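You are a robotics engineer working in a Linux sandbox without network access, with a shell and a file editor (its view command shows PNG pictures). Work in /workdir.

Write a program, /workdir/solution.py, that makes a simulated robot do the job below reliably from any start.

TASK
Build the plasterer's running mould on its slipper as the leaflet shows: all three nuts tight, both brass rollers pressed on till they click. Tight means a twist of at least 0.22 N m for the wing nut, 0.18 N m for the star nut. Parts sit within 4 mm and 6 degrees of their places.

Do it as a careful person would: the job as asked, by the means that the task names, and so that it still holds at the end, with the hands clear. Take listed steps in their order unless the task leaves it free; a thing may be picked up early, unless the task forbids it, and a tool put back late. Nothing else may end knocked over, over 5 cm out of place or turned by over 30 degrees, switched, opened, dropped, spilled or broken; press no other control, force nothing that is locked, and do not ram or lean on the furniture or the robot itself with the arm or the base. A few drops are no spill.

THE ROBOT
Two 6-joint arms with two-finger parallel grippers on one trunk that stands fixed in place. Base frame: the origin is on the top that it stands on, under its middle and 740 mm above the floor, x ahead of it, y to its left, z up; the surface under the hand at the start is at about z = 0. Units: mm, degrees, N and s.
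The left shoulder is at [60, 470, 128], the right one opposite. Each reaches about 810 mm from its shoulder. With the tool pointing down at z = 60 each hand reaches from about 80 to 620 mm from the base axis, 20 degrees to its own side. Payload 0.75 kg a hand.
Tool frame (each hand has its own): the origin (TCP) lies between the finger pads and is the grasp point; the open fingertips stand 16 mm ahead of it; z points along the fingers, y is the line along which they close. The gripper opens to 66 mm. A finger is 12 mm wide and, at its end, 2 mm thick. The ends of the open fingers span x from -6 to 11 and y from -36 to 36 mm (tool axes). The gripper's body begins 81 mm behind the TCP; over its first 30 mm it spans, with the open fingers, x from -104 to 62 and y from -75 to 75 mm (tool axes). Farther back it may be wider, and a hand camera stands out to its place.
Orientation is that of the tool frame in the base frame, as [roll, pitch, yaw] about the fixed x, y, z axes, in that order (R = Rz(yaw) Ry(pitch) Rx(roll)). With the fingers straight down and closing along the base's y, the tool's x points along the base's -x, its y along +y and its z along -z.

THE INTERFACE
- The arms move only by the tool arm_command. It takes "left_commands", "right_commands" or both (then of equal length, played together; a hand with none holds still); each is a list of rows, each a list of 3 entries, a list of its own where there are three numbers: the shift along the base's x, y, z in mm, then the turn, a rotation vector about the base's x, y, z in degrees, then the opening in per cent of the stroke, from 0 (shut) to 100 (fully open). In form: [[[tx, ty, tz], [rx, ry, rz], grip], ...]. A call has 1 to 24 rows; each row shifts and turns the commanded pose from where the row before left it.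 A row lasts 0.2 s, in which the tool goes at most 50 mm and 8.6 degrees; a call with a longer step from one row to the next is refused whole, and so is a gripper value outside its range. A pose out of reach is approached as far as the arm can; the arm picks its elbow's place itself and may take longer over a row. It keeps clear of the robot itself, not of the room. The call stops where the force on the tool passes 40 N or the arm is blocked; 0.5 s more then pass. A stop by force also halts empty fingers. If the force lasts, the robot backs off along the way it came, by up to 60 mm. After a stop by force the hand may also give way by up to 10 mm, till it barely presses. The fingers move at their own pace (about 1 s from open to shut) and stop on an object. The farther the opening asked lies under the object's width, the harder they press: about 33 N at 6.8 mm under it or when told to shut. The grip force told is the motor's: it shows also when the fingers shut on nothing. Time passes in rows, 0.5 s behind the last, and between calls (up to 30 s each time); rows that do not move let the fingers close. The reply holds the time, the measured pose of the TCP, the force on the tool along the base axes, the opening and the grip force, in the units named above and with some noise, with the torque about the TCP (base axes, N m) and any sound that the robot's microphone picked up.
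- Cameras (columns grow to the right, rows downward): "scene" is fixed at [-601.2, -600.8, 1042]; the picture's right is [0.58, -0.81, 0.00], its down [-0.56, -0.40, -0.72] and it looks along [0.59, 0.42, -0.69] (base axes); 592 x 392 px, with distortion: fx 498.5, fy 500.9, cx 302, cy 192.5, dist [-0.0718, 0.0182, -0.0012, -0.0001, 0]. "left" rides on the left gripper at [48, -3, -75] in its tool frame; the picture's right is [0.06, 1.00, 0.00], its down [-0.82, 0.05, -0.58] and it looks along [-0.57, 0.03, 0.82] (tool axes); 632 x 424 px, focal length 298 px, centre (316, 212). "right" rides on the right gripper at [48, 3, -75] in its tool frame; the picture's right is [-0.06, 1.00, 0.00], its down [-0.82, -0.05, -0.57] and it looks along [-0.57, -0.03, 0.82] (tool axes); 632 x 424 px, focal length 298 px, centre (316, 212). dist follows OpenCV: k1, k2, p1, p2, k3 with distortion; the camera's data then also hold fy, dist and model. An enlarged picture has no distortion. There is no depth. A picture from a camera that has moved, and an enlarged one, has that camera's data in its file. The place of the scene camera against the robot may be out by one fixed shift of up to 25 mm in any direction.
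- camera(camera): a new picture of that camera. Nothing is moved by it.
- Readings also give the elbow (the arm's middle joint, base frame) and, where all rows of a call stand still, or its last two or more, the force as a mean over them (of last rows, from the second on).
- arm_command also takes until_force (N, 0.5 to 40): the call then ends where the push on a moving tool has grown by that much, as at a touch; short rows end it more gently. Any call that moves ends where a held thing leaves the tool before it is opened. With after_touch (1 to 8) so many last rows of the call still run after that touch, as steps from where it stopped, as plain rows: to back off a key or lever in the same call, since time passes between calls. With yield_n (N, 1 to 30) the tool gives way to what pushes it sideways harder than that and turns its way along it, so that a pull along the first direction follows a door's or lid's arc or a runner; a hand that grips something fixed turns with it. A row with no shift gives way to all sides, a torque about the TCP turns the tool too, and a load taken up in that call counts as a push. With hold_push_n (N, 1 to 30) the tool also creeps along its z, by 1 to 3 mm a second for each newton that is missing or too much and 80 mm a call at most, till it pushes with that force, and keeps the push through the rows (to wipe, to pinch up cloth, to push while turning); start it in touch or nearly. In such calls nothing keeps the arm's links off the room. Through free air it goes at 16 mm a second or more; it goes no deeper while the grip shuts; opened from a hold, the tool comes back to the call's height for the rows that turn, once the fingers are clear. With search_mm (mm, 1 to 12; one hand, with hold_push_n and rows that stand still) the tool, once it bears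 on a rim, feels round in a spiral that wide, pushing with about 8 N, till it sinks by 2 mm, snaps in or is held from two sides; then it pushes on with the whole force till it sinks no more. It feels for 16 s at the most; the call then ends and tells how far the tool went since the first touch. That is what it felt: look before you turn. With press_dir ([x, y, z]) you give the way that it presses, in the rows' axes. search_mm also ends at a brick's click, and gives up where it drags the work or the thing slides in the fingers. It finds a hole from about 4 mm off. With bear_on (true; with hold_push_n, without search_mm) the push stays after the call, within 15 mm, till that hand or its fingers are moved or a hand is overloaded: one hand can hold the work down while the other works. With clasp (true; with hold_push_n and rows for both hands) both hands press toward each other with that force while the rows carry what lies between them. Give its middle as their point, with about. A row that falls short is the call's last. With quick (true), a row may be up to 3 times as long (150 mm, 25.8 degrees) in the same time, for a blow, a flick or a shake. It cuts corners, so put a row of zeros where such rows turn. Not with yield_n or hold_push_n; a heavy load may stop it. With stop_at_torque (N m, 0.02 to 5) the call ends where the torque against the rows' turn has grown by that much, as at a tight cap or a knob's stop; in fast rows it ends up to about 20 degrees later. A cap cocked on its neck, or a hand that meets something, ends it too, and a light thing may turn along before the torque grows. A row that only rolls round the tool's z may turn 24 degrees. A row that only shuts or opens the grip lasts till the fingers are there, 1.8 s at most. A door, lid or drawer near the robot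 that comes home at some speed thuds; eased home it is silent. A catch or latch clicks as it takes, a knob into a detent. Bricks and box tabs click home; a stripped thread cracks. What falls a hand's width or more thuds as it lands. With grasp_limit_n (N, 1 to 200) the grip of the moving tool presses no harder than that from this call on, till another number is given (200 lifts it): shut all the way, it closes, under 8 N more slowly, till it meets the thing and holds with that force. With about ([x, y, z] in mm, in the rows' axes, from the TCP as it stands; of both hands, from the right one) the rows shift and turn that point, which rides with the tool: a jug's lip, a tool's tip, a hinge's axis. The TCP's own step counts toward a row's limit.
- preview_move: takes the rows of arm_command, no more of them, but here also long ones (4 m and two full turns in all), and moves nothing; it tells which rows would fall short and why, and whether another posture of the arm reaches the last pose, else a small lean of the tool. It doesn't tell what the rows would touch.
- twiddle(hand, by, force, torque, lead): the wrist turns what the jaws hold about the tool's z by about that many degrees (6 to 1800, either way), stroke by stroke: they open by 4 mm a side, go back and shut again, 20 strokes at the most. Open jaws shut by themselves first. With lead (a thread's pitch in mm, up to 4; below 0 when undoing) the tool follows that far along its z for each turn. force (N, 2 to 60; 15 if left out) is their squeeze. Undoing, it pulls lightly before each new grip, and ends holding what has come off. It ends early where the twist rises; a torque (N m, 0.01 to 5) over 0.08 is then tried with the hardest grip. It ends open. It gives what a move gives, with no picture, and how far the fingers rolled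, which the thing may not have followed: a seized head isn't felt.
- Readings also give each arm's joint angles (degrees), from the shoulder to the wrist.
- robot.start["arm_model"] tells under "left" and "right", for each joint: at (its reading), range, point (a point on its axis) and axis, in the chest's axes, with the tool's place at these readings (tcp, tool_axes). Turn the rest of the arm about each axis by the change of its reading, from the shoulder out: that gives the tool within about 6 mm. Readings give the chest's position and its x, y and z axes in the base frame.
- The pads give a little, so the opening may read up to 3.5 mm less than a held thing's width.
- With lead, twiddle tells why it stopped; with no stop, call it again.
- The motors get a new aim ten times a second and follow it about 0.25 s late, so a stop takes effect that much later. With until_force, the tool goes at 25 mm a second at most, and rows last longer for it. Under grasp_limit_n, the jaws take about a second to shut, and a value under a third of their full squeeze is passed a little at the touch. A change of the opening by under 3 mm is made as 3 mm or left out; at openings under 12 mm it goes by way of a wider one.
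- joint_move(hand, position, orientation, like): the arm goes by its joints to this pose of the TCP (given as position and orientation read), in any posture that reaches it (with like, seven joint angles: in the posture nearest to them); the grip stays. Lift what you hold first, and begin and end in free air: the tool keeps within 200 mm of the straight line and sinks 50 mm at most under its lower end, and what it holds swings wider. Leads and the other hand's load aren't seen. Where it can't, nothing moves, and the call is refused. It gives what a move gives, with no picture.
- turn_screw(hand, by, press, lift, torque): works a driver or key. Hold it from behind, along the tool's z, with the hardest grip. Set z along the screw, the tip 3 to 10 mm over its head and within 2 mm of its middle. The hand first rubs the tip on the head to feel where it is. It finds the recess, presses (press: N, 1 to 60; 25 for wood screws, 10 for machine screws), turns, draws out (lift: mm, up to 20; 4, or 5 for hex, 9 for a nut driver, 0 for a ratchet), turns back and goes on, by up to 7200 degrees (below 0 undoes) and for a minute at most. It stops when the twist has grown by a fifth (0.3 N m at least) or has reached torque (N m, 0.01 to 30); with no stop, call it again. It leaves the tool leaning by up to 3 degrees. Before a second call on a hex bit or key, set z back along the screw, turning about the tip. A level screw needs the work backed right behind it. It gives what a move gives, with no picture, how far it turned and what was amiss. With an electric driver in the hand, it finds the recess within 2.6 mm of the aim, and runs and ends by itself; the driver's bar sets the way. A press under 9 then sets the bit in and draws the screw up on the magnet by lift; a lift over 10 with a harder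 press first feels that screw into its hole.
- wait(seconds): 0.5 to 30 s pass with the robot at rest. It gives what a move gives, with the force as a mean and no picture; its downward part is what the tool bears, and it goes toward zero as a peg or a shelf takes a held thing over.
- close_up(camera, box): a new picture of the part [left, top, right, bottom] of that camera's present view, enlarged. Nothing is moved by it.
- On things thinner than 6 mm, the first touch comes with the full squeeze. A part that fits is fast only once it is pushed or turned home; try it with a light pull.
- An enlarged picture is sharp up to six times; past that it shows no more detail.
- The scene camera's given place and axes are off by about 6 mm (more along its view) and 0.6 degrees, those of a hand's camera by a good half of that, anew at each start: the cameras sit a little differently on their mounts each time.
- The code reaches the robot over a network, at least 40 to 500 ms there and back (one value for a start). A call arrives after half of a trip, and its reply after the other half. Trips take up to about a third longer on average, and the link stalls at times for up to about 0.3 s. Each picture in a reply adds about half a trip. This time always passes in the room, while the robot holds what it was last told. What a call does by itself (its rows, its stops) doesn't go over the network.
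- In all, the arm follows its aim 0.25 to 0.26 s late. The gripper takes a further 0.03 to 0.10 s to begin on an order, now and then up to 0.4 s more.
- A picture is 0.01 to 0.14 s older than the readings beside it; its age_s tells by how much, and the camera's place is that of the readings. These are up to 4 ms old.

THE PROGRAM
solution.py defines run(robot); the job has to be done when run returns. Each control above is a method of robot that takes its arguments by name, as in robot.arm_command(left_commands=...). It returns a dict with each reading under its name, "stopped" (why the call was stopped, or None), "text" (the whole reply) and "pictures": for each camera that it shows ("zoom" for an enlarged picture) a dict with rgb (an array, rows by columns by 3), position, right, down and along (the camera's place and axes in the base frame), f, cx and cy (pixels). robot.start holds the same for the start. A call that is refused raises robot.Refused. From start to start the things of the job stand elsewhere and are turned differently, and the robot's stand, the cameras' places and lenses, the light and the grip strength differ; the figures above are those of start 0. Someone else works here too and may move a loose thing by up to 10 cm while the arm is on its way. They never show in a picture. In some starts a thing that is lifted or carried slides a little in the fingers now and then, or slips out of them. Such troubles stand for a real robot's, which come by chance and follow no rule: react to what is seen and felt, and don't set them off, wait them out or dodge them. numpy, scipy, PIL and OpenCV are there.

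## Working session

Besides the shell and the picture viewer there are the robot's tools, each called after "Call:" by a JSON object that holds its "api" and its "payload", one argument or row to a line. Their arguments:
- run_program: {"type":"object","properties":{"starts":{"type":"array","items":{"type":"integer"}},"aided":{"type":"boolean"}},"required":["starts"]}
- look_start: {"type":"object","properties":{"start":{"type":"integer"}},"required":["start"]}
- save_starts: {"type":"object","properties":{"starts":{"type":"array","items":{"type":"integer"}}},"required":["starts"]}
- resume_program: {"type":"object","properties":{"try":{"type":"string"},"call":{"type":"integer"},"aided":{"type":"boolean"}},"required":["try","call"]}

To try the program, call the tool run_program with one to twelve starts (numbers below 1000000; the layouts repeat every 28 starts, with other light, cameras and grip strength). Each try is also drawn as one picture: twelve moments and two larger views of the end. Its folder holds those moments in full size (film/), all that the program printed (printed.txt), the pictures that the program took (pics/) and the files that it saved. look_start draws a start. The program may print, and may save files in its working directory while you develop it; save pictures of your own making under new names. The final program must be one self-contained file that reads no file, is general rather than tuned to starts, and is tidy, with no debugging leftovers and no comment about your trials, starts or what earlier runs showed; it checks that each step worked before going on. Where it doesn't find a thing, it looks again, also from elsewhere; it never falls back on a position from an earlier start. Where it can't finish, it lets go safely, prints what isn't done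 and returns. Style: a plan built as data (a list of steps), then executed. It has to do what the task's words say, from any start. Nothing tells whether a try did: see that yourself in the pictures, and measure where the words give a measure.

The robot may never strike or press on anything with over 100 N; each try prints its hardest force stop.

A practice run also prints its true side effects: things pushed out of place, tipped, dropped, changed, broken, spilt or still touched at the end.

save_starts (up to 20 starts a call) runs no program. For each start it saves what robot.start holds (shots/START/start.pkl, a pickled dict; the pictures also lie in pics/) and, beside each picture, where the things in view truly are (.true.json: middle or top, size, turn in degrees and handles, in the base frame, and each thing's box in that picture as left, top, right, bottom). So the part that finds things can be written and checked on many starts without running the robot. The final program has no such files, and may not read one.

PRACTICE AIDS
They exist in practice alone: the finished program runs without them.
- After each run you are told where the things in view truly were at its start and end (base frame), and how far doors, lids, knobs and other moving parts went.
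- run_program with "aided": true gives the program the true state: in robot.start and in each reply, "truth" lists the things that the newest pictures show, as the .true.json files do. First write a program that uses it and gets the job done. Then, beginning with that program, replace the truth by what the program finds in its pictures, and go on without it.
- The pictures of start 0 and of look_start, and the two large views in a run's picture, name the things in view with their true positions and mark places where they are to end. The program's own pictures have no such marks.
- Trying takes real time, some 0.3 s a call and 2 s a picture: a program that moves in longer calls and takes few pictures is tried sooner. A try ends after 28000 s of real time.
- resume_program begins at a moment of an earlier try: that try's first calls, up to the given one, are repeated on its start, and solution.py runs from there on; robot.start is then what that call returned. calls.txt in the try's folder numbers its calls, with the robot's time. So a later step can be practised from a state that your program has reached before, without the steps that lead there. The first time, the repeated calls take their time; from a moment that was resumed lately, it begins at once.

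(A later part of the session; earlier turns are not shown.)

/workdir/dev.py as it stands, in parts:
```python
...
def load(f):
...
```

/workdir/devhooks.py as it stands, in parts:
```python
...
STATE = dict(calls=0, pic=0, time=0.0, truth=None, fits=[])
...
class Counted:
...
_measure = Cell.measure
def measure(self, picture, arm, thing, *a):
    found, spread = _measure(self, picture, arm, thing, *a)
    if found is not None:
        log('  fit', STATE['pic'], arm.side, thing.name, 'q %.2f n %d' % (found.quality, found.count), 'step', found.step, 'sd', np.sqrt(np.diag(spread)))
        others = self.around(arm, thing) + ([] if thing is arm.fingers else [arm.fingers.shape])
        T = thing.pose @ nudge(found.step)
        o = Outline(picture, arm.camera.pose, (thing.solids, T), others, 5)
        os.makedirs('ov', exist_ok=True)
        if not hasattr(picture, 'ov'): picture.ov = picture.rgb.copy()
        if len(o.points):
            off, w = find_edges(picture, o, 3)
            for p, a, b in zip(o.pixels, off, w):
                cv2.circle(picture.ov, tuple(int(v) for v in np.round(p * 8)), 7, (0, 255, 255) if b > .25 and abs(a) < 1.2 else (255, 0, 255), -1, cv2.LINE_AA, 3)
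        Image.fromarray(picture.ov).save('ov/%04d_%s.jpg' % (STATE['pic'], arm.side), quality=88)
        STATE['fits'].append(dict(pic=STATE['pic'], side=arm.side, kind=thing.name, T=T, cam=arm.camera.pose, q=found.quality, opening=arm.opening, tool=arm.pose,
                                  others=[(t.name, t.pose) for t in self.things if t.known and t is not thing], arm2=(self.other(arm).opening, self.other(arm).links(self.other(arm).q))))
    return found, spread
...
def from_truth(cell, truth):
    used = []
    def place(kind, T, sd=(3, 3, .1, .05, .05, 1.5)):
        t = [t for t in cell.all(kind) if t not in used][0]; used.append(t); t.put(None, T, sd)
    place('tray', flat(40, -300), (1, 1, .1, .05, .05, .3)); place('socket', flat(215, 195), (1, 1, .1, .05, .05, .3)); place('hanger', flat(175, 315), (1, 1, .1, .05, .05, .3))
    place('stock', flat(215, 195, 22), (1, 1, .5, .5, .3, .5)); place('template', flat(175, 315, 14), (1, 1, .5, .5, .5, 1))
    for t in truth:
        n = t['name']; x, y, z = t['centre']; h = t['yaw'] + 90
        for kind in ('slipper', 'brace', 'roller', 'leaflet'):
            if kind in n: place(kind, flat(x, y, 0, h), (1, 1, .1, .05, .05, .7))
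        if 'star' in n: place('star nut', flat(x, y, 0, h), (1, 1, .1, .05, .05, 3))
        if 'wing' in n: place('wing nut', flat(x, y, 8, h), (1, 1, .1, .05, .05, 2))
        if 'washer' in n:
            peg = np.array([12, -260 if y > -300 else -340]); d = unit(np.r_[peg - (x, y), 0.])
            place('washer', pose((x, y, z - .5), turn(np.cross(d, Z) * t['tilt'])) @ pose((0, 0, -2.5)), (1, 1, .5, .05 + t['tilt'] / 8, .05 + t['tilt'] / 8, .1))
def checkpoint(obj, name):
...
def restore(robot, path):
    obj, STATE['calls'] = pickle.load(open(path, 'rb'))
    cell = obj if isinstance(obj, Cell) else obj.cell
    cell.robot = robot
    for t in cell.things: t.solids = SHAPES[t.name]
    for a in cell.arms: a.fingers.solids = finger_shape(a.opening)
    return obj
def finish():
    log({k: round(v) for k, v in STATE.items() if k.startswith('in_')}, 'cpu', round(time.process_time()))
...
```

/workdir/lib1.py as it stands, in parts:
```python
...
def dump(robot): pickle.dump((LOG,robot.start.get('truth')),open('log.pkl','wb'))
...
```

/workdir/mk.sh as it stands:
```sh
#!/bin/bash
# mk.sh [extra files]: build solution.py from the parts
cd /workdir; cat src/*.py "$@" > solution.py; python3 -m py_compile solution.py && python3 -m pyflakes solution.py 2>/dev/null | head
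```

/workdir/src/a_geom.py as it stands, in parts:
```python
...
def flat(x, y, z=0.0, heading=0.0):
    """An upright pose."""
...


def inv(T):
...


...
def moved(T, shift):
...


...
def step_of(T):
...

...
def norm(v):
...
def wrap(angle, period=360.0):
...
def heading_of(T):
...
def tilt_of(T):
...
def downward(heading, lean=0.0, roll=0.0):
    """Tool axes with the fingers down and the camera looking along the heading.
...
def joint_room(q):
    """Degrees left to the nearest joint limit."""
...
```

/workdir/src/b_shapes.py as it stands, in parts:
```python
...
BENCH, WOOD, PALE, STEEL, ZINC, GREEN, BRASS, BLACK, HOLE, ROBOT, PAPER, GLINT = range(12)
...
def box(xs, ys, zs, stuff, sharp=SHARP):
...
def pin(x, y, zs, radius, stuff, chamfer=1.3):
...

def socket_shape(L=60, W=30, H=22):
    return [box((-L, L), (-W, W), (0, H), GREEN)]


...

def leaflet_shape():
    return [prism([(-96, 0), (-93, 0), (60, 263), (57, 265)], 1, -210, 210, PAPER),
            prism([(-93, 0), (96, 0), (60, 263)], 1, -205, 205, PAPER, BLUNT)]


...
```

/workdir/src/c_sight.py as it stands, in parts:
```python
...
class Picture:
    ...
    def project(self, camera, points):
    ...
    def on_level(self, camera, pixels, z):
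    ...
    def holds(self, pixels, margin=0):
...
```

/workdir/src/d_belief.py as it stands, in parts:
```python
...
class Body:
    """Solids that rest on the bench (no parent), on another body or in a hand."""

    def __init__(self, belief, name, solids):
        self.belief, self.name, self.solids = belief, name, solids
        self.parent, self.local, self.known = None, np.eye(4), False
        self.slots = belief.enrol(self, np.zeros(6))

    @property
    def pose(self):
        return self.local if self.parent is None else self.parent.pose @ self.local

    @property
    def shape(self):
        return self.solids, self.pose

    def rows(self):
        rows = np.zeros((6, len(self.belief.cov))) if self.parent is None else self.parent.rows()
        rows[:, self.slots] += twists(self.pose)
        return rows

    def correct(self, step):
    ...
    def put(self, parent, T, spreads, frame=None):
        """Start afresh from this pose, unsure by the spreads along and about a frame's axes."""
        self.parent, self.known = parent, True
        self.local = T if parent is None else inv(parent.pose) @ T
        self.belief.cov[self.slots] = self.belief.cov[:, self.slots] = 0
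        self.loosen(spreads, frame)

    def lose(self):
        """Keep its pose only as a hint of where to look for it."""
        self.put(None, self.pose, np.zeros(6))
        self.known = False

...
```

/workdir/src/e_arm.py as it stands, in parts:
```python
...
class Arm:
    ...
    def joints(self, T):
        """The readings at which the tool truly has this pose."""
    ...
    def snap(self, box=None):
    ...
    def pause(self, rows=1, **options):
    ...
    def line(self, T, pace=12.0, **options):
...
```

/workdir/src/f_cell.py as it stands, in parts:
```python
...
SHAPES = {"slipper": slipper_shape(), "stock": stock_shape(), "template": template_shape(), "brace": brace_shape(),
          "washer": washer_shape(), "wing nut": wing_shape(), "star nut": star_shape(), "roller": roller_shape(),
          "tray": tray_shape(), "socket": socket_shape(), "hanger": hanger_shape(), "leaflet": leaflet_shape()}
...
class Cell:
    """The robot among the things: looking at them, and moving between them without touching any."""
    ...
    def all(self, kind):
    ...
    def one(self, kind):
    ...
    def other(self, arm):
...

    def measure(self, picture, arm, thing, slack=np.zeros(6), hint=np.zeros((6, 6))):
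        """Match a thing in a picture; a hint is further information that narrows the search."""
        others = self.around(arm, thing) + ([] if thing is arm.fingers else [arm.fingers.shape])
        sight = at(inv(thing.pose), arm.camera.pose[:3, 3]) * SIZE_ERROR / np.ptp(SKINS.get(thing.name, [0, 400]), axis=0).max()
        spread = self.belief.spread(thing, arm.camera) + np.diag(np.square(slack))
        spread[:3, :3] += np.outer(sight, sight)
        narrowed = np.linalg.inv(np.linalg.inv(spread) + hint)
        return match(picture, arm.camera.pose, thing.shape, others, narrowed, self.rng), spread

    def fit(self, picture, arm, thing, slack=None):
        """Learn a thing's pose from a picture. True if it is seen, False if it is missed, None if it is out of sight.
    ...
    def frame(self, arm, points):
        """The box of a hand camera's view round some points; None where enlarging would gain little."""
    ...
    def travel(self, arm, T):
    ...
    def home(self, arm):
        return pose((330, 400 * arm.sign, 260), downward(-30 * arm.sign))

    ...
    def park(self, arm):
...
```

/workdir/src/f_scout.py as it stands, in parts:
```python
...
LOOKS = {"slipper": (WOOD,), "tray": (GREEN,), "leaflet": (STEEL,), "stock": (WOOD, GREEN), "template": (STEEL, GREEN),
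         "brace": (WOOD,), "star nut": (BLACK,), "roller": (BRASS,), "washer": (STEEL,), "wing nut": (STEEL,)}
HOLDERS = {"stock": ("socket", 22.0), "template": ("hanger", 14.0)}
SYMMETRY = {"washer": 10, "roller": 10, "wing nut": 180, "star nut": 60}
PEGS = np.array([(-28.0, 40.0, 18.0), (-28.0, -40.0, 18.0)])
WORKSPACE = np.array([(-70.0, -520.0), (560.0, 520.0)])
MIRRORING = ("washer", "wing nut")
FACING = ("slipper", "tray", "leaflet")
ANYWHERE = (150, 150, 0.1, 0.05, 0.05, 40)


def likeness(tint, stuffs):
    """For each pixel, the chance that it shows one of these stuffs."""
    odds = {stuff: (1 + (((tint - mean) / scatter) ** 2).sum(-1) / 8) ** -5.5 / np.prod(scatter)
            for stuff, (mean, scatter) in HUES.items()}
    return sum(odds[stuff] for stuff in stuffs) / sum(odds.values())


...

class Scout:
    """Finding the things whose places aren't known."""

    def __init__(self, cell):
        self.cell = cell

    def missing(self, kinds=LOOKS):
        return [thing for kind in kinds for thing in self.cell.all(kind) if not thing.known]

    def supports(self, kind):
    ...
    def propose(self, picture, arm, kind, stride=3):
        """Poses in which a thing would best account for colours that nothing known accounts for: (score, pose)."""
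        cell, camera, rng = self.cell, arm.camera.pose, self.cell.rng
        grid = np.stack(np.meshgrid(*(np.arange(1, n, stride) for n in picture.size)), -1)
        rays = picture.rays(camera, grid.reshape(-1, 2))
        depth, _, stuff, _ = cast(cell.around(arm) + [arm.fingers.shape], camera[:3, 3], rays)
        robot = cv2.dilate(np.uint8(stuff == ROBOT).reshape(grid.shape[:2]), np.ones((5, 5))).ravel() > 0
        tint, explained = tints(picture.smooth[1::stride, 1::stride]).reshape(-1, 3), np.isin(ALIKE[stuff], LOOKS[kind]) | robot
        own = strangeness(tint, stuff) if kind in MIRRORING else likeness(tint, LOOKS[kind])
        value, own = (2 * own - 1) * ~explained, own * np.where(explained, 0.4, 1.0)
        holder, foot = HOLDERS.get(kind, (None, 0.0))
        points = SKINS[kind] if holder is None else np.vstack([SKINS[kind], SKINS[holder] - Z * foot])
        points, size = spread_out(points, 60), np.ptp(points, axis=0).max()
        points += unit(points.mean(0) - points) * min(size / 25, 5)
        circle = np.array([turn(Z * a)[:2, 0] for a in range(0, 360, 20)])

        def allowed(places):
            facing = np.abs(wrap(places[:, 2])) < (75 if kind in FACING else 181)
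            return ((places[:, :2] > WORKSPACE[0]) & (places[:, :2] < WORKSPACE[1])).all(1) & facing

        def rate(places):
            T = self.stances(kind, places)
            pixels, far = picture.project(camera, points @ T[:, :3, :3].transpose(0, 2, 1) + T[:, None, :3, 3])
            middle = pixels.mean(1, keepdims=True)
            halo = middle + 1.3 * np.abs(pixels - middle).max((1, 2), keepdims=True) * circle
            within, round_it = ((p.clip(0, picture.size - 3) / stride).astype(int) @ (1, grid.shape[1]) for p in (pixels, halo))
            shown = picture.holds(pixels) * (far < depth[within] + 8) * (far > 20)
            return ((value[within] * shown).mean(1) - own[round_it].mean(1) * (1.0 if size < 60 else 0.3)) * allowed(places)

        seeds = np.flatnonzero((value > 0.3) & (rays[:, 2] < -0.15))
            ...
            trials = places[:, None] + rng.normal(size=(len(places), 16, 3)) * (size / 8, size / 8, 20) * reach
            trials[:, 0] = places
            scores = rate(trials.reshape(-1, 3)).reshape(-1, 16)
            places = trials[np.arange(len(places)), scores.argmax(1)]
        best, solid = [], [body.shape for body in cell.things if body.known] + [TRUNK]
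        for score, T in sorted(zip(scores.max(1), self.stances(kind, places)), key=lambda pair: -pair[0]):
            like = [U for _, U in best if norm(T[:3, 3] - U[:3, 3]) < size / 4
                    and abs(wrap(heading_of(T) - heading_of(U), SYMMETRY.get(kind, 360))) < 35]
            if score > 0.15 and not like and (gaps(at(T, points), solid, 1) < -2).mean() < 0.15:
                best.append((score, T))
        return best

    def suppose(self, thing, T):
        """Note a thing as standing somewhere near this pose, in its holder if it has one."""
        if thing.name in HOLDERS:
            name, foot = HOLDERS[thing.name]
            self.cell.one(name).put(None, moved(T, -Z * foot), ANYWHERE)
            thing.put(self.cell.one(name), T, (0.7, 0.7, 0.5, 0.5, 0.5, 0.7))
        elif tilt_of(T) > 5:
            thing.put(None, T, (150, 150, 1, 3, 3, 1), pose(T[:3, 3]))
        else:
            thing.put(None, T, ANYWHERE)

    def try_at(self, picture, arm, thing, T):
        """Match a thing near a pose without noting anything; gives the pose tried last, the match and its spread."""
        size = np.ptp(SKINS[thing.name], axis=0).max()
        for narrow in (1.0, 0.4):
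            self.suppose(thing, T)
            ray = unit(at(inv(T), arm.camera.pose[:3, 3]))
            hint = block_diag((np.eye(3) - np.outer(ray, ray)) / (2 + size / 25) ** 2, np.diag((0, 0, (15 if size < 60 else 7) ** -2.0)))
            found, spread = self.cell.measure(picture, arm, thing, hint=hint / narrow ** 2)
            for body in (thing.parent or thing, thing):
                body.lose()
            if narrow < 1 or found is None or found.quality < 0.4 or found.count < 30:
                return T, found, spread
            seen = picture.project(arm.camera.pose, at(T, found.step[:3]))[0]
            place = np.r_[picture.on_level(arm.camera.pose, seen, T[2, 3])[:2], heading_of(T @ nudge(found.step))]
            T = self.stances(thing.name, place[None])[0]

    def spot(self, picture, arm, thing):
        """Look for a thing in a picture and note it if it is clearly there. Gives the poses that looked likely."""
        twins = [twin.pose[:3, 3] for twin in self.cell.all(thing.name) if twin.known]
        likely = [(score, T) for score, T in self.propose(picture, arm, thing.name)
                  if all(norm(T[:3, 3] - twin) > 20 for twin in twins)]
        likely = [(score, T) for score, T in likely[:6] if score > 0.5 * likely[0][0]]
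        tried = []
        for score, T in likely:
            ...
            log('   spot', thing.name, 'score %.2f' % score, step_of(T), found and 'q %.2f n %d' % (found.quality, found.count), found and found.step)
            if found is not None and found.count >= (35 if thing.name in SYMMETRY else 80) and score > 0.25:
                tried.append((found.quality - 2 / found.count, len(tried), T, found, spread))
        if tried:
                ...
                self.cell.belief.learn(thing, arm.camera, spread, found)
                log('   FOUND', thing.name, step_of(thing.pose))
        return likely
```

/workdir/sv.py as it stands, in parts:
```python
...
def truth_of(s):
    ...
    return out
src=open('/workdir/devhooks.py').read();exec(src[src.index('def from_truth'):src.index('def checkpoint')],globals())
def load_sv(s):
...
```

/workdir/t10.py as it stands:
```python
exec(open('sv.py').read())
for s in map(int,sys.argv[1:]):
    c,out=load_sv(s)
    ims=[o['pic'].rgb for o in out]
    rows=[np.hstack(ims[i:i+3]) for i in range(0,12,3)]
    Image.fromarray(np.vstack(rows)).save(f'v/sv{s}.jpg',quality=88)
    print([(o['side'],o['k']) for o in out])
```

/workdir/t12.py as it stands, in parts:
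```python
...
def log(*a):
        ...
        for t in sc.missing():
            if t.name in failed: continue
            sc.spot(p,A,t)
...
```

```bash
cd /workdir && python3 - <<'E'
p='src/b_shapes.py';s=open(p).read()
a=s.index('def socket_shape');b=s.index('def leaflet_shape')
s=s[:a]+'''def socket_shape():
    """The block that the stock stands in, in the stock's frame."""
    return [box((-60, 60), (-30, 30), (-22, 0), GREEN)]


def hanger_shape():
    """The stand that the template hangs on, in the template's frame."""
    return [box((-30, 50), (-30, 30), (-14, -6), GREEN), box((-60, 32.6), (-22, -6), (-14, -1.5), GREEN),
            box((-4, 26), (-9, 9), (-6, 123.5), GREEN)] + pin(12, 0, (123.5, 133), 2.7, STEEL)


'''+s[b:]
open(p,'w').write(s)
p='devhooks.py';s=open(p).read()
s=s.replace("place('socket', flat(215, 195),","place('socket', flat(215, 195, 22),").replace("place('hanger', flat(175, 315),","place('hanger', flat(175, 315, 14),")
open(p,'w').write(s)
p='src/f_cell.py';s=open(p).read()
s=s.replace('''    def measure(self, picture, arm, thing, slack=np.zeros(6), hint=np.zeros((6, 6))):
        """Match a thing in a picture; a hint is further information that narrows the search."""
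''','''    def measure(self, picture, arm, thing, slack=np.zeros(6), hint=np.zeros((6, 6)), more=()):
        """Match a thing, and more solids with it, in a picture; a hint is information that narrows the search."""
''')
s=s.replace("arm.camera.pose, thing.shape, others, narrowed","arm.camera.pose, (thing.solids + list(more), thing.pose), others, narrowed")
open(p,'w').write(s)
p='src/f_scout.py';s=open(p).read()
a=s.index('HUES = ');b=s.index('ALIKE =')
s=s[:a]+'''HUES = {BENCH: ((0.16, -0.28, 5.1), (0.05, 0.08, 0.3)), WOOD: ((0.42, -0.36, 4.6), (0.09, 0.1, 0.45)),
        STEEL: ((0.04, -0.07, 5.0), (0.08, 0.09, 0.45)), GREEN: ((-0.14, -0.18, 4.6), (0.06, 0.07, 0.6)),
        BRASS: ((0.27, -0.85, 4.8), (0.2, 0.3, 0.6)), BLACK: ((0.06, -0.05, 3.7), (0.07, 0.08, 0.6))}
'''+s[b:]
s=s.replace('"star nut": (BLACK,)','"star nut": (BLACK, STEEL)')
s=s.replace('''        value, own = (2 * own - 1) * ~explained, own * np.where(explained, 0.4, 1.0)
''','''        own = np.clip(1.6 * own - 0.1, 0, 1) if kind not in MIRRORING else own
        value, own = (2 * own - 1) * ~explained, own * np.where(explained, 0.3, 1.0)
''')
s=s.replace("SKINS[holder] - Z * foot]","SKINS[holder]]")
s=s.replace('''            name, foot = HOLDERS[thing.name]
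            self.cell.one(name).put(None, moved(T, -Z * foot), ANYWHERE)
            thing.put(self.cell.one(name), T,''','''            holder = self.cell.one(HOLDERS[thing.name][0])
            holder.put(None, T, ANYWHERE)
            thing.put(holder, T,''')
s=s.replace("hint=hint / narrow ** 2)","hint=hint / narrow ** 2, more=thing.parent.solids if thing.parent else ())")
s=s.replace('''            if found is not None and found.count >= (35 if thing.name in SYMMETRY else 80) and score > 0.25:
''','''            if found is not None and found.count >= (35 if thing.name in SYMMETRY else 80) and pins_down(found):
''')
s=s.replace('''class Scout:''','''def pins_down(found):
    """Whether a match leaves a thing no way to slide on its support."""
    planar = found.weight[np.ix_((0, 1, 5), (0, 1, 5))] + np.diag((1e-4, 1e-4, 1e-2))
    return np.linalg.eigvalsh(np.linalg.inv(planar)[:2, :2]).max() < 2.5 ** 2


class Scout:''')
s=s.replace('''    def missing(self, kinds=LOOKS):
        return [thing for kind in kinds for thing in self.cell.all(kind) if not thing.known]
''','''    def missing(self):
        return [thing for kind in LOOKS for thing in self.cell.all(kind) if not thing.known]
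''')
s=s.replace("if score > 0.15 and not like","if score > 0.12 and not like")
open(p,'w').write(s)
p='t12.py';s=open(p).read()
s=s.replace("if t.name in failed: continue","if t.name in failed or t.name in SYMMETRY and len(sc.supports(t.name))<2: continue")
open(p,'w').write(s)
E
python3 t12.py 28 31 32 33 34 35 > o0.txt 2>&1 & python3 t12.py 36 38 39 40 41 57 > o1.txt 2>&1; wait; cat o0.txt o1.txt | cut -c1-330
```

```text
START 28 39s
   slip r0 5/0 | stoc r1 7/-0 | temp l0 8/-0 | brac r0 5/-1 | brac r2 7/-0 | wash r10 4/-4 | wash r10 5/-1 | wing r10 5/-1 | wing r1 5/-0 | star l10 6/-0 | roll l0 6/1 | roll l10 6/-3 | tray r0 5/-0 | leaf r1 7/-1
START 31 50s
   slip r0 2/0 | stoc l10 2/-0 | temp l0 3/-0 | brac r0 3/-0 | brac r2 2/-0 | wash r10 3/-3 | wash r10 3/0 | wing r10 3/0 | wing r10 3/-0 | star l10 3/-0 | roll l10 2/-2 | roll l10 3/-1 | tray r0 3/-0 | leaf r2 2/0
START 32 39s
   slip r0 8/0 | stoc r1 9/0 | temp l0 11/0 | brac r0 6/-0 | brac r2 5/-0 | wash r10 6/3 | wash r10 6/0 | wing r10 7/1 | wing r10 5/1 | MISSING star nut | roll r0 10/1 | roll l0 10/-1 | tray r0 6/0 | leaf r2 8/1
START 33 53s
   slip r0 3/1 | stoc l0 3/0 | temp l0 5/1 | brac r0 4/0 | brac r0 3/0 | wash r10 2/-4 | wash r10 1/2 | wing r10 2/-0 | wing r13 3/1 | star l10 3/-0 | roll l0 4/-3 | roll l3 3/-2 | tray r10 2/0 | BAD leaf r1 36/1
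START 34 47s
   slip r0 1/1 | stoc r1 2/0 | temp l0 4/0 | brac r0 1/0 | brac r1 0/-0 | wash r10 2/-4 | wash r10 2/-3 | wing r10 1/2 | wing r10 2/-0 | star l10 3/-0 | roll l0 3/-1 | roll l13 1/3 | tray r0 2/0 | leaflet notruth [468.29 -26.27   0.    -0.     0.    -5.04]
START 35 47s
   slip r0 8/0 | stoc r1 8/-0 | temp l0 7/-0 | brac r0 10/-0 | brac r0 9/-0 | wash r10 10/1 | wash r10 9/-5 | wing r10 9/-1 | wing r1 10/0 | star l10 8/1 | roll l10 8/-1 | roll l10 9/-1 | tray r0 10/-0 | leaf l1 8/-0
START 36 36s
   slip r0 3/-0 | BAD stoc r0 306/99 | temp l0 3/-0 | brac r0 4/-0 | brac r2 4/0 | wash r10 5/-1 | wash r10 5/2 | wing r10 4/0 | wing r10 5/0 | star l10 2/-0 | roll l10 3/1 | roll l10 2/0 | tray r0 5/-0 | leaflet notruth [ 489.48 -103.61    0.      0.     -0.     16.41]
START 38 44s
   slip r0 5/-0 | stoc r1 5/0 | temp l0 5/0 | brac r0 6/1 | brac r0 7/0 | wash r10 6/-1 | wash r10 5/1 | wing r10 5/0 | wing r10 5/-0 | star l0 5/0 | roll l10 4/-1 | MISSING roller | tray r0 5/0 | leaf r2 7/0
START 39 33s
   slip r0 4/0 | stoc r1 4/0 | temp l0 4/0 | brac r0 5/0 | brac r0 3/-0 | wash r10 6/5 | wash r10 5/-1 | wing r10 5/1 | wing r10 5/1 | star l0 5/0 | roll l10 5/2 | MISSING roller | tray r0 6/0 | leaf r1 1/0
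START 40 55s
   slip r0 3/-1 | stoc r1 3/-0 | temp l0 4/-0 | brac r0 4/0 | brac r2 3/-0 | wash r10 4/1 | wash r10 4/3 | wing r10 5/-1 | wing r10 4/-0 | star l0 3/-0 | roll l10 4/2 | roll l10 4/-3 | tray r10 4/-0 | MISSING leaflet
START 41 51s
   slip r0 5/0 | stoc r1 6/-0 | MISSING template | brac r0 5/-0 | brac r1 4/-0 | wash r10 4/-1 | wash r10 4/3 | wing r10 4/-0 | wing r10 4/-0 | star l0 5/-1 | roll l10 4/-2 | roll l10 5/-0 | tray r10 4/-0 | leaflet notruth [462.25  -0.66   0.02   0.04   0.01  10.01]
START 57 42s
   slip r0 4/-1 | stoc r1 4/-0 | temp l0 4/-0 | brac r0 5/0 | brac r0 5/-0 | wash r10 6/-3 | wash r10 6/2 | wing r10 5/0 | wing r10 5/0 | star l3 4/0 | roll l0 5/-4 | roll l10 5/4 | tray r0 6/-0 | MISSING leaflet
```

```bash
cd /workdir && (V=stock python3 t12.py 36 | grep -v "^(" | cut -c1-150 | head -12;  V=leaflet python3 t12.py 36 33 | cut -c1-150 | grep -v "q 0.[0-4]" ) > o0.txt & cd /workdir; (V=leaflet python3 t12.py 40 57 | cut -c1-150| grep -v "q 0.[0-4]";  V=templ python3 t12.py 41 | cut -c1-150| grep -v "q 0.[0-4]") > o1.txt; wait; cat o0.txt o1.txt | tr '\n' '~' | sed "s/)~(/)(/g" | tr '~' '\n'; python3 t10.py 36 40 >/dev/null
```

```text
   spot stock score 0.37 [283.01 -94.54  22.     0.     0.   -82.55] q 0.57 n 802 [ 0.19 -9.87 -0.26 -0.45  0.04  0.1 ]
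   spot stock score 0.34 [ 275.67 -114.     22.      0.      0.     97.58] q 0.60 n 309 [ 1.92 -0.01 -0.22  0.42  0.03  0.04]
   spot stock score 0.26 [ 161.07 -254.62   22.      0.      0.    -56.46] q 0.25 n 135 [ -5.79 -14.38   0.02   0.25   0.04   8.53]
   spot stock score 0.25 [260.04 -97.79  22.     0.     0.    97.51] q 0.86 n 482 [-6.05  0.09 -1.28  2.61 -0.18 -0.02]
   spot stock score 0.22 [ 113.43 -248.96   22.      0.      0.      3.24] q 0.14 n 225 [ -0.23 -10.41   0.02   0.07  -0.04  -2.33]
   spot stock score 0.21 [266.97 -49.23  22.     0.     0.   -82.31] q 0.96 n 283 [ -1.37 -13.3   -1.53  -2.61   0.11  -0.2 ]
   FOUND stock [ 264.33 -105.22   22.01    1.57    1.8    97.36]
START 36 41s
   slip r0 3/-0 | BAD stoc r0 306/99 | temp l0 3/-0 | brac r0 4/-0 | brac r2 4/0 | wash r10 5/-1 | wash r10 5/2 | wing r10 4/0 | wing r10 5/0 | star l
('right', 0)('right', 10)('right', 1)
   spot leaflet score 0.15 [-56.57 378.99   0.     0.     0.   -36.6 ] None None
   spot leaflet score 0.13 [ 492.44 -106.93    0.      0.      0.     16.39] q 0.98 n 84 [-0.    9.04  0.08  0.   -0.   -0.01]
   spot leaflet score 0.13 [489.88 -97.25   0.     0.     0.    16.37] q 0.97 n 88 [-0.26  7.81  0.07  0.   -0.   -0.  ]
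   FOUND leaflet [489.82 -97.86   0.     0.     0.    16.36]
('right', 2)('left', 0)('left', 10)('left', 1)('left', 2)('left', 3)('left', 13)('right', 3)('right', 13)
START 36 41s
   slip r0 3/-0 | BAD stoc r0 306/99 | temp l0 3/-0 | brac r0 4/-0 | brac r2 4/0 | wash r10 5/-1 | wash r10 5/2 | wing r10 4/0 | wing r10 5/0 | star l
('right', 0)('right', 10)('right', 1)
   spot leaflet score 0.28 [ 482.09 -174.6     0.      0.      0.     -4.82] q 1.00 n 89 [ 0.  0. -0. -0.  0.  0.]
   spot leaflet score 0.20 [ 479.97 -200.43    0.      0.      0.     -4.82] q 0.78 n 131 [-0.05  0.4   0.01 -0.   -0.   -0.  ]
   spot leaflet score 0.20 [-55.33 383.38   0.     0.     0.   -37.97] None None
   FOUND leaflet [ 479.95 -200.01   -0.     -0.     -0.     -4.82]
('right', 2)('left', 0)('left', 10)('left', 1)('left', 2)('left', 3)('left', 13)('right', 3)('right', 13)
START 33 56s
   slip r0 3/1 | stoc l0 3/0 | temp l0 5/1 | brac r0 4/0 | brac r0 3/0 | wash r10 2/-4 | wash r10 1/2 | wing r10 2/-0 | wing r13 3/1 | star l10 3/-0 |
('right', 0)('right', 10)('right', 1)
   spot leaflet score 0.18 [228.52 518.08   0.     0.     0.   -16.31] None None
   spot leaflet score 0.17 [147.52 511.69   0.     0.     0.   -54.66] None None
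('right', 2)
   spot leaflet score 0.68 [450.33 -84.85   0.     0.     0.     5.5 ] q 0.55 n 241 [ 0.8   3.78 -0.87  0.02  0.1  -0.06]
('left', 0)('left', 10)('left', 1)
   spot leaflet score 0.19 [464.14 -45.79   0.     0.     0.    28.07] None None
('left', 2)('left', 3)('left', 13)('right', 3)('right', 13)
START 40 60s
   slip r0 3/-1 | stoc r1 3/-0 | temp l0 4/-0 | brac r0 4/0 | brac r2 3/-0 | wash r10 4/1 | wash r10 4/3 | wing r10 5/-1 | wing r10 4/-0 | star l0 3/-
('right', 0)('right', 10)('right', 1)
   spot leaflet score 0.19 [-65.22 395.64   0.     0.     0.   -27.58] None None
   spot leaflet score 0.14 [554.58  10.5    0.     0.     0.   -52.97] None None
('right', 2)('left', 0)('left', 10)('left', 1)('left', 2)
   spot leaflet score 0.38 [ 552.99 -224.34    0.      0.      0.     46.7 ] None None
   spot leaflet score 0.25 [ 452.26 -193.58    0.      0.      0.     60.33] None None
('left', 3)('left', 13)('right', 3)('right', 13)
START 57 44s
   slip r0 4/-1 | stoc r1 4/-0 | temp l0 4/-0 | brac r0 5/0 | brac r0 5/-0 | wash r10 6/-3 | wash r10 6/2 | wing r10 5/0 | wing r10 5/0 | star l3 4/0 
('right', 0)('right', 10)('right', 1)('right', 2)('left', 0)('left', 10)
   spot template score 0.36 [187.5  318.4   14.     0.     0.   156.57] q 0.78 n 314 [ 0.1  -0.07  0.02 -0.19 -0.02 -0.02]
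   spot template score 0.30 [180.4  312.23  14.     0.     0.    -0.23] q 0.89 n 189 [-0.01 -0.08  0.87  0.27  0.09 -0.  ]
('left', 1)('left', 2)('left', 3)('left', 13)
   spot template score 0.20 [-63.88 379.83  14.    -0.    -0.   -95.16] None None
('right', 3)('right', 13)
START 41 60s
   slip r0 5/0 | stoc r1 6/-0 | MISSING template | brac r0 5/-0 | brac r1 4/-0 | wash r10 4/-1 | wash r10 4/3 | wing r10 4/-0 | wing r10 4/-0 | star l
```

```bash
cd /workdir && python3 - <<'E'
p='src/d_belief.py';s=open(p).read()
s=s.replace("self.parent, self.local, self.known = None, np.eye(4), False","self.parent, self.local, self.placed = None, np.eye(4), False")
s=s.replace('''    @property
    def pose(self):''','''    @property
    def known(self):
        return self.placed and getattr(self.parent, "known", True)

    @property
    def pose(self):''')
s=s.replace("self.parent, self.known = parent, True","self.parent, self.placed = parent, True").replace("self.known = False","self.placed = False")
open(p,'w').write(s)
p='src/f_cell.py';s=open(p).read()
s=s.replace("pose((330, 400 * arm.sign, 260)","pose((330, 400 * arm.sign, 300)")
open(p,'w').write(s)
p='src/f_scout.py';s=open(p).read()
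s=s.replace("max() < 2.5 ** 2","max() < 0.7 ** 2")
s=s.replace('''        value, own = (2 * own - 1) * ~explained, own * np.where(explained, 0.3, 1.0)
''','''        ground = picture.on_level(camera, grid.reshape(-1, 2), 0)
        explained |= (stuff == BENCH) & ~in_workspace(ground)
        value, own = (2 * own - 1) * ~explained, own * np.where(explained, 0.3, 1.0)
''')
s=s.replace('''            facing = np.abs(wrap(places[:, 2])) < (75 if kind in FACING else 181)
            return ((places[:, :2] > WORKSPACE[0]) & (places[:, :2] < WORKSPACE[1])).all(1) & facing
''','''            return in_workspace(places) & (np.abs(wrap(places[:, 2])) < (60 if kind in FACING else 181))
''')
s=s.replace('''            return ((value[within] * shown).mean(1) - own[round_it].mean(1) * (1.0 if size < 60 else 0.3)) * allowed(places)
''','''            score = (value[within] * shown).mean(1) - own[round_it].mean(1) * (1.0 if size < 60 else 0.3)
            return score * allowed(places) * (shown.mean(1) > (0.25 if kind == "leaflet" else 0.4))
''')
s=s.replace("if score > 0.12 and not like","if score > 0.05 and not like")
s=s.replace("WORKSPACE = np.array([(-70.0, -520.0), (560.0, 520.0)])","WORKSPACE = np.array([(-70.0, -520.0), (550.0, 520.0)])")
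s=s.replace('''def likeness(''','''def in_workspace(points):
    return ((points[..., :2] > WORKSPACE[0]) & (points[..., :2] < WORKSPACE[1])).all(-1)


def likeness(''')
s=s.replace('''ANYWHERE =''','''# Poses of the left hand, above all things, to look round from: x, y, z, heading and lean. The right one's mirror them.
VIEWS = [(260, 280, 310, 180, -5), (270, 200, 310, -110, 0), (250, 300, 310, -35, -10), (240, 170, 310, 130, 0),
         (180, 250, 310, -150, -5), (260, 230, 340, -35, -35), (380, 300, 320, -160, 0), (330, 150, 320, 60, 0),
         (300, 100, 320, 180, 0), (170, 260, 320, 150, 5)]
ANYWHERE =''')
s=s.replace('''        self.cell = cell

    def missing''','''        self.cell, self.credit = cell, {}

    def missing''')
s=s.replace('''                log('   FOUND',''','''                self.credit[thing] = 0
                log('   FOUND',''')
s+='''
    def search(self, picture, arm):
        """Fit the known things in a picture, drop those that it belies, and look for the missing ones.
        Gives the places, the likeliest first, where a small one may be."""
        for thing in [thing for kind in LOOKS for thing in self.cell.all(kind) if thing.known]:
            seen = self.cell.fit(picture, arm, thing)
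            self.credit[thing] = self.credit.get(thing, 9) + {True: 2, None: 0, False: -1}[seen]
            if self.credit[thing] < -1:
                self.forget(thing)
        hints = {}
        for thing in self.missing():
            if thing.name not in hints and (thing.name not in SYMMETRY or len(self.supports(thing.name)) == 2):
                likely = self.spot(picture, arm, thing)
                if not thing.known:
                    hints[thing.name] = [(score, T[:3, 3]) for score, T in likely if thing.name in SYMMETRY and score > 0.3]
        return [place for _, place in sorted(sum(hints.values(), []), key=lambda hint: -hint[0])]

    def forget(self, thing):
        for body in (thing.parent if thing.name in HOLDERS and thing.parent else thing, thing):
            body.lose()

    def scan(self, arm):
        """Search a hand's whole view, and enlarged parts of it where small things may be."""
        cell, tray, picture, enlarged = self.cell, self.cell.one("tray"), arm.snap(), []
        hints = self.search(picture, arm)
        if tray.known and any(thing.name in MIRRORING for thing in self.missing()):
            hints.insert(0, tray.pose[:3, 3])
        for place in hints:
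            wanted = any(thing.name in SYMMETRY for thing in self.missing()) and len(enlarged) < 3
            shown = picture.holds(picture.project(arm.camera.pose, place)[0], 10)
            if wanted and shown and all(norm(place - other) > 55 for other in enlarged):
                enlarged.append(place)
                self.search(arm.snap(cell.frame(arm, place + np.vstack([np.eye(3), -np.eye(3)]) * (70, 70, 20))), arm)

    def view(self, arm, x, y, z, heading, lean):
        return pose((x, y * arm.sign, z), downward(heading * arm.sign, lean))

    def look_round(self, views, enough):
        """Scan from one (arm, pose) after the other till there is enough found."""
        cell = self.cell
        for arm, T in views:
            if enough():
                break
            cell.park(cell.other(arm))
            cell.travel(arm, T)
            arm.pause(2)
            self.scan(arm)
        return enough()

    def survey(self):
        """Find all things, from several sides even if fewer would do, since that also shows the arms' errors."""
        cell = self.cell
        for arm in cell.arms:
            arm.line(moved(arm.pose, Z * max(310 - arm.pose[2, 3], 0)), 25)
        self.look_round([(arm, self.view(arm, *view)) for arm in (cell.right, cell.left) for view in VIEWS[:3]], lambda: False)
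        self.look_round([(arm, self.view(arm, *view)) for arm in cell.arms for view in VIEWS[3:]], lambda: not self.missing())
'''
s=s.replace('''            for body in (thing.parent or thing, thing):
                body.lose()
''','''            self.forget(thing)
''')
open(p,'w').write(s)
p='devhooks.py';s=open(p).read()
s=s.replace('''def measure(self, picture, arm, thing, *a):
    found, spread = _measure(self, picture, arm, thing, *a)
    if found is not None:''','''def measure(self, picture, arm, thing, *a, **k):
    found, spread = _measure(self, picture, arm, thing, *a, **k)
    if found is not None and not k:''')
s=s.replace("    for t in cell.things: t.solids = SHAPES[t.name]\n","    for t in cell.things: t.solids = SHAPES[t.name]\n    for t in cell.belief.members:\n        if 'known' in t.__dict__: t.placed = t.__dict__.pop('known')\n")
open(p,'w').write(s)
E
cat > exp5.py <<'E'
def run(robot):
    robot=Counted(robot);t0=time.time();c=Cell(robot);sc=Scout(c)
    try: sc.survey()
    except Exception: log(traceback.format_exc());print(traceback.format_exc()[-300:])
    pickle.dump([(t.name,t.known,t.pose) for t in c.things],open('found.pkl','wb'))
    checkpoint(c,'survey');finish();print([t.name for t in sc.missing()],'real %.0f'%(time.time()-t0),'sim',STATE['time'],'calls',STATE['calls'])
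E
cat > t17.py <<'E'
exec(open('sv.py').read())
c,_=load_sv(28)
sc=Scout(c)
for A in c.arms[:1]:
    for v in VIEWS: q=A.joints(sc.view(A,*v));print(v,q,'%.0f'%joint_room(q))
E
python3 t17.py; ./mk.sh devhooks.py exp5.py
sed -i 's/if t.name in failed or/if t.name in failed or/' t12.py; python3 t12.py 33 36 > o0.txt 2>&1 & python3 t12.py 40 57 > o1.txt 2>&1; wait; cat o0.txt o1.txt | cut -c1-330
```

```text
(260, 280, 310, 180, -5) [-41.15 -11.64  87.16  -3.46 108.22 137.87] 15
(270, 200, 310, -110, 0) [-52.13  -1.33  75.79  -0.   105.54  57.87] 17
(250, 300, 310, -35, -10) [-42.89 -24.24  98.68   1.37  95.65  -7.64] 27
(240, 170, 310, 130, 0) [-59.04   0.24  73.9   -0.   105.85 170.96] 0
(180, 250, 310, -150, -5) [-57.41 -18.64  93.67  -5.17 105.14  91.24] 18
(260, 230, 340, -35, -35) [-58.65 -27.36 101.59  13.88  73.57 -23.74] 18
(380, 300, 320, -160, 0) [-27.98   3.48  67.88  -0.   108.64 132.02] 14
(330, 150, 320, 60, 0) [ -49.84   16.91   49.07    0.    114.02 -109.84] 9
(300, 100, 320, 180, 0) [-57.03  23.98  37.77  -0.   118.25 122.97] 5
(170, 260, 320, 150, 5) [-64.75 -23.22  95.44   2.93 103.65 146.04] 12
START 33 65s
   slip r0 3/1 | stoc l0 3/0 | temp l0 4/1 | brac r0 4/0 | brac r0 3/1 | wash r10 2/-4 | wash r10 2/2 | wing r10 2/-0 | wing r13 3/1 | star l10 3/-0 | roll l0 3/-3 | roll l3 2/3 | tray r10 2/0 | leaf r2 5/1
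START 36 46s
   slip r0 3/-0 | stoc r1 2/-0 | temp l0 1/-0 | brac r0 4/-0 | brac r2 4/0 | wash r10 5/2 | wash r10 4/2 | wing r10 4/0 | wing r10 5/0 | star l1 2/-0 | roll l10 3/2 | roll l10 2/4 | tray r0 4/-0 | leaflet notruth [450.13  27.57  -0.     0.04   0.    16.54]
START 40 55s
   slip r0 3/-0 | stoc r1 3/-0 | temp l0 4/-0 | brac r0 3/0 | brac r2 3/-0 | wash r10 4/1 | wash r10 4/3 | wing r10 5/-0 | wing r10 4/-0 | star l0 3/-0 | roll l10 4/-4 | roll l10 4/0 | tray r10 4/-0 | leaf r2 2/0
START 57 45s
   slip r0 4/-1 | stoc r1 4/-0 | temp l0 4/-0 | brac r0 5/0 | brac r0 4/-0 | wash r10 6/5 | wash r10 5/2 | wing r10 5/0 | wing r10 5/0 | star l3 4/0 | roll l10 5/4 | roll l10 5/-4 | tray r0 5/-0 | leaf r2 5/1
```

```bash
cd /workdir && sed -i 's/(240, 170, 310, 130, 0)/(240, 170, 310, 100, 0)/' src/f_scout.py && ./mk.sh devhooks.py exp5.py && cat > t18.py <<'E'
exec(open('sv.py').read())
for run in sorted(glob.glob('runs/%s_start*'%sys.argv[1]),key=lambda r:int(r.split('start')[1])):
    s=int(run.split('start')[1]);tc,_=load_sv(28);from_truth(tc,truth_of(s));res=[]
    for name,known,T in pickle.load(open(run+'/found.pkl','rb')):
        if name not in LOOKS: continue
        if not known: res.append('MISSING '+name);continue
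        u=[u for u in tc.all(name) if u.known]
        if not u: res.append('%s? %s'%(name,step_of(T)[[0,1,5]].round()));continue
        u=min(u,key=lambda u:norm(u.pose[:3,3]-T[:3,3]))
        d=norm(u.pose[:3,3]-T[:3,3]);h=wrap(heading_of(T)-heading_of(u.pose),SYMMETRY.get(name,360));dt=tilt_of(T)-tilt_of(u.pose)
        res.append('%s%s %.0f'%('BAD ' if d>12 or abs(h)>8 or abs(dt)>6 else '',name[:2],d))
    print(s,' '.join(res),open(run+'/printed.txt').read().strip()[-60:])
E
```

```text
(no output)
```

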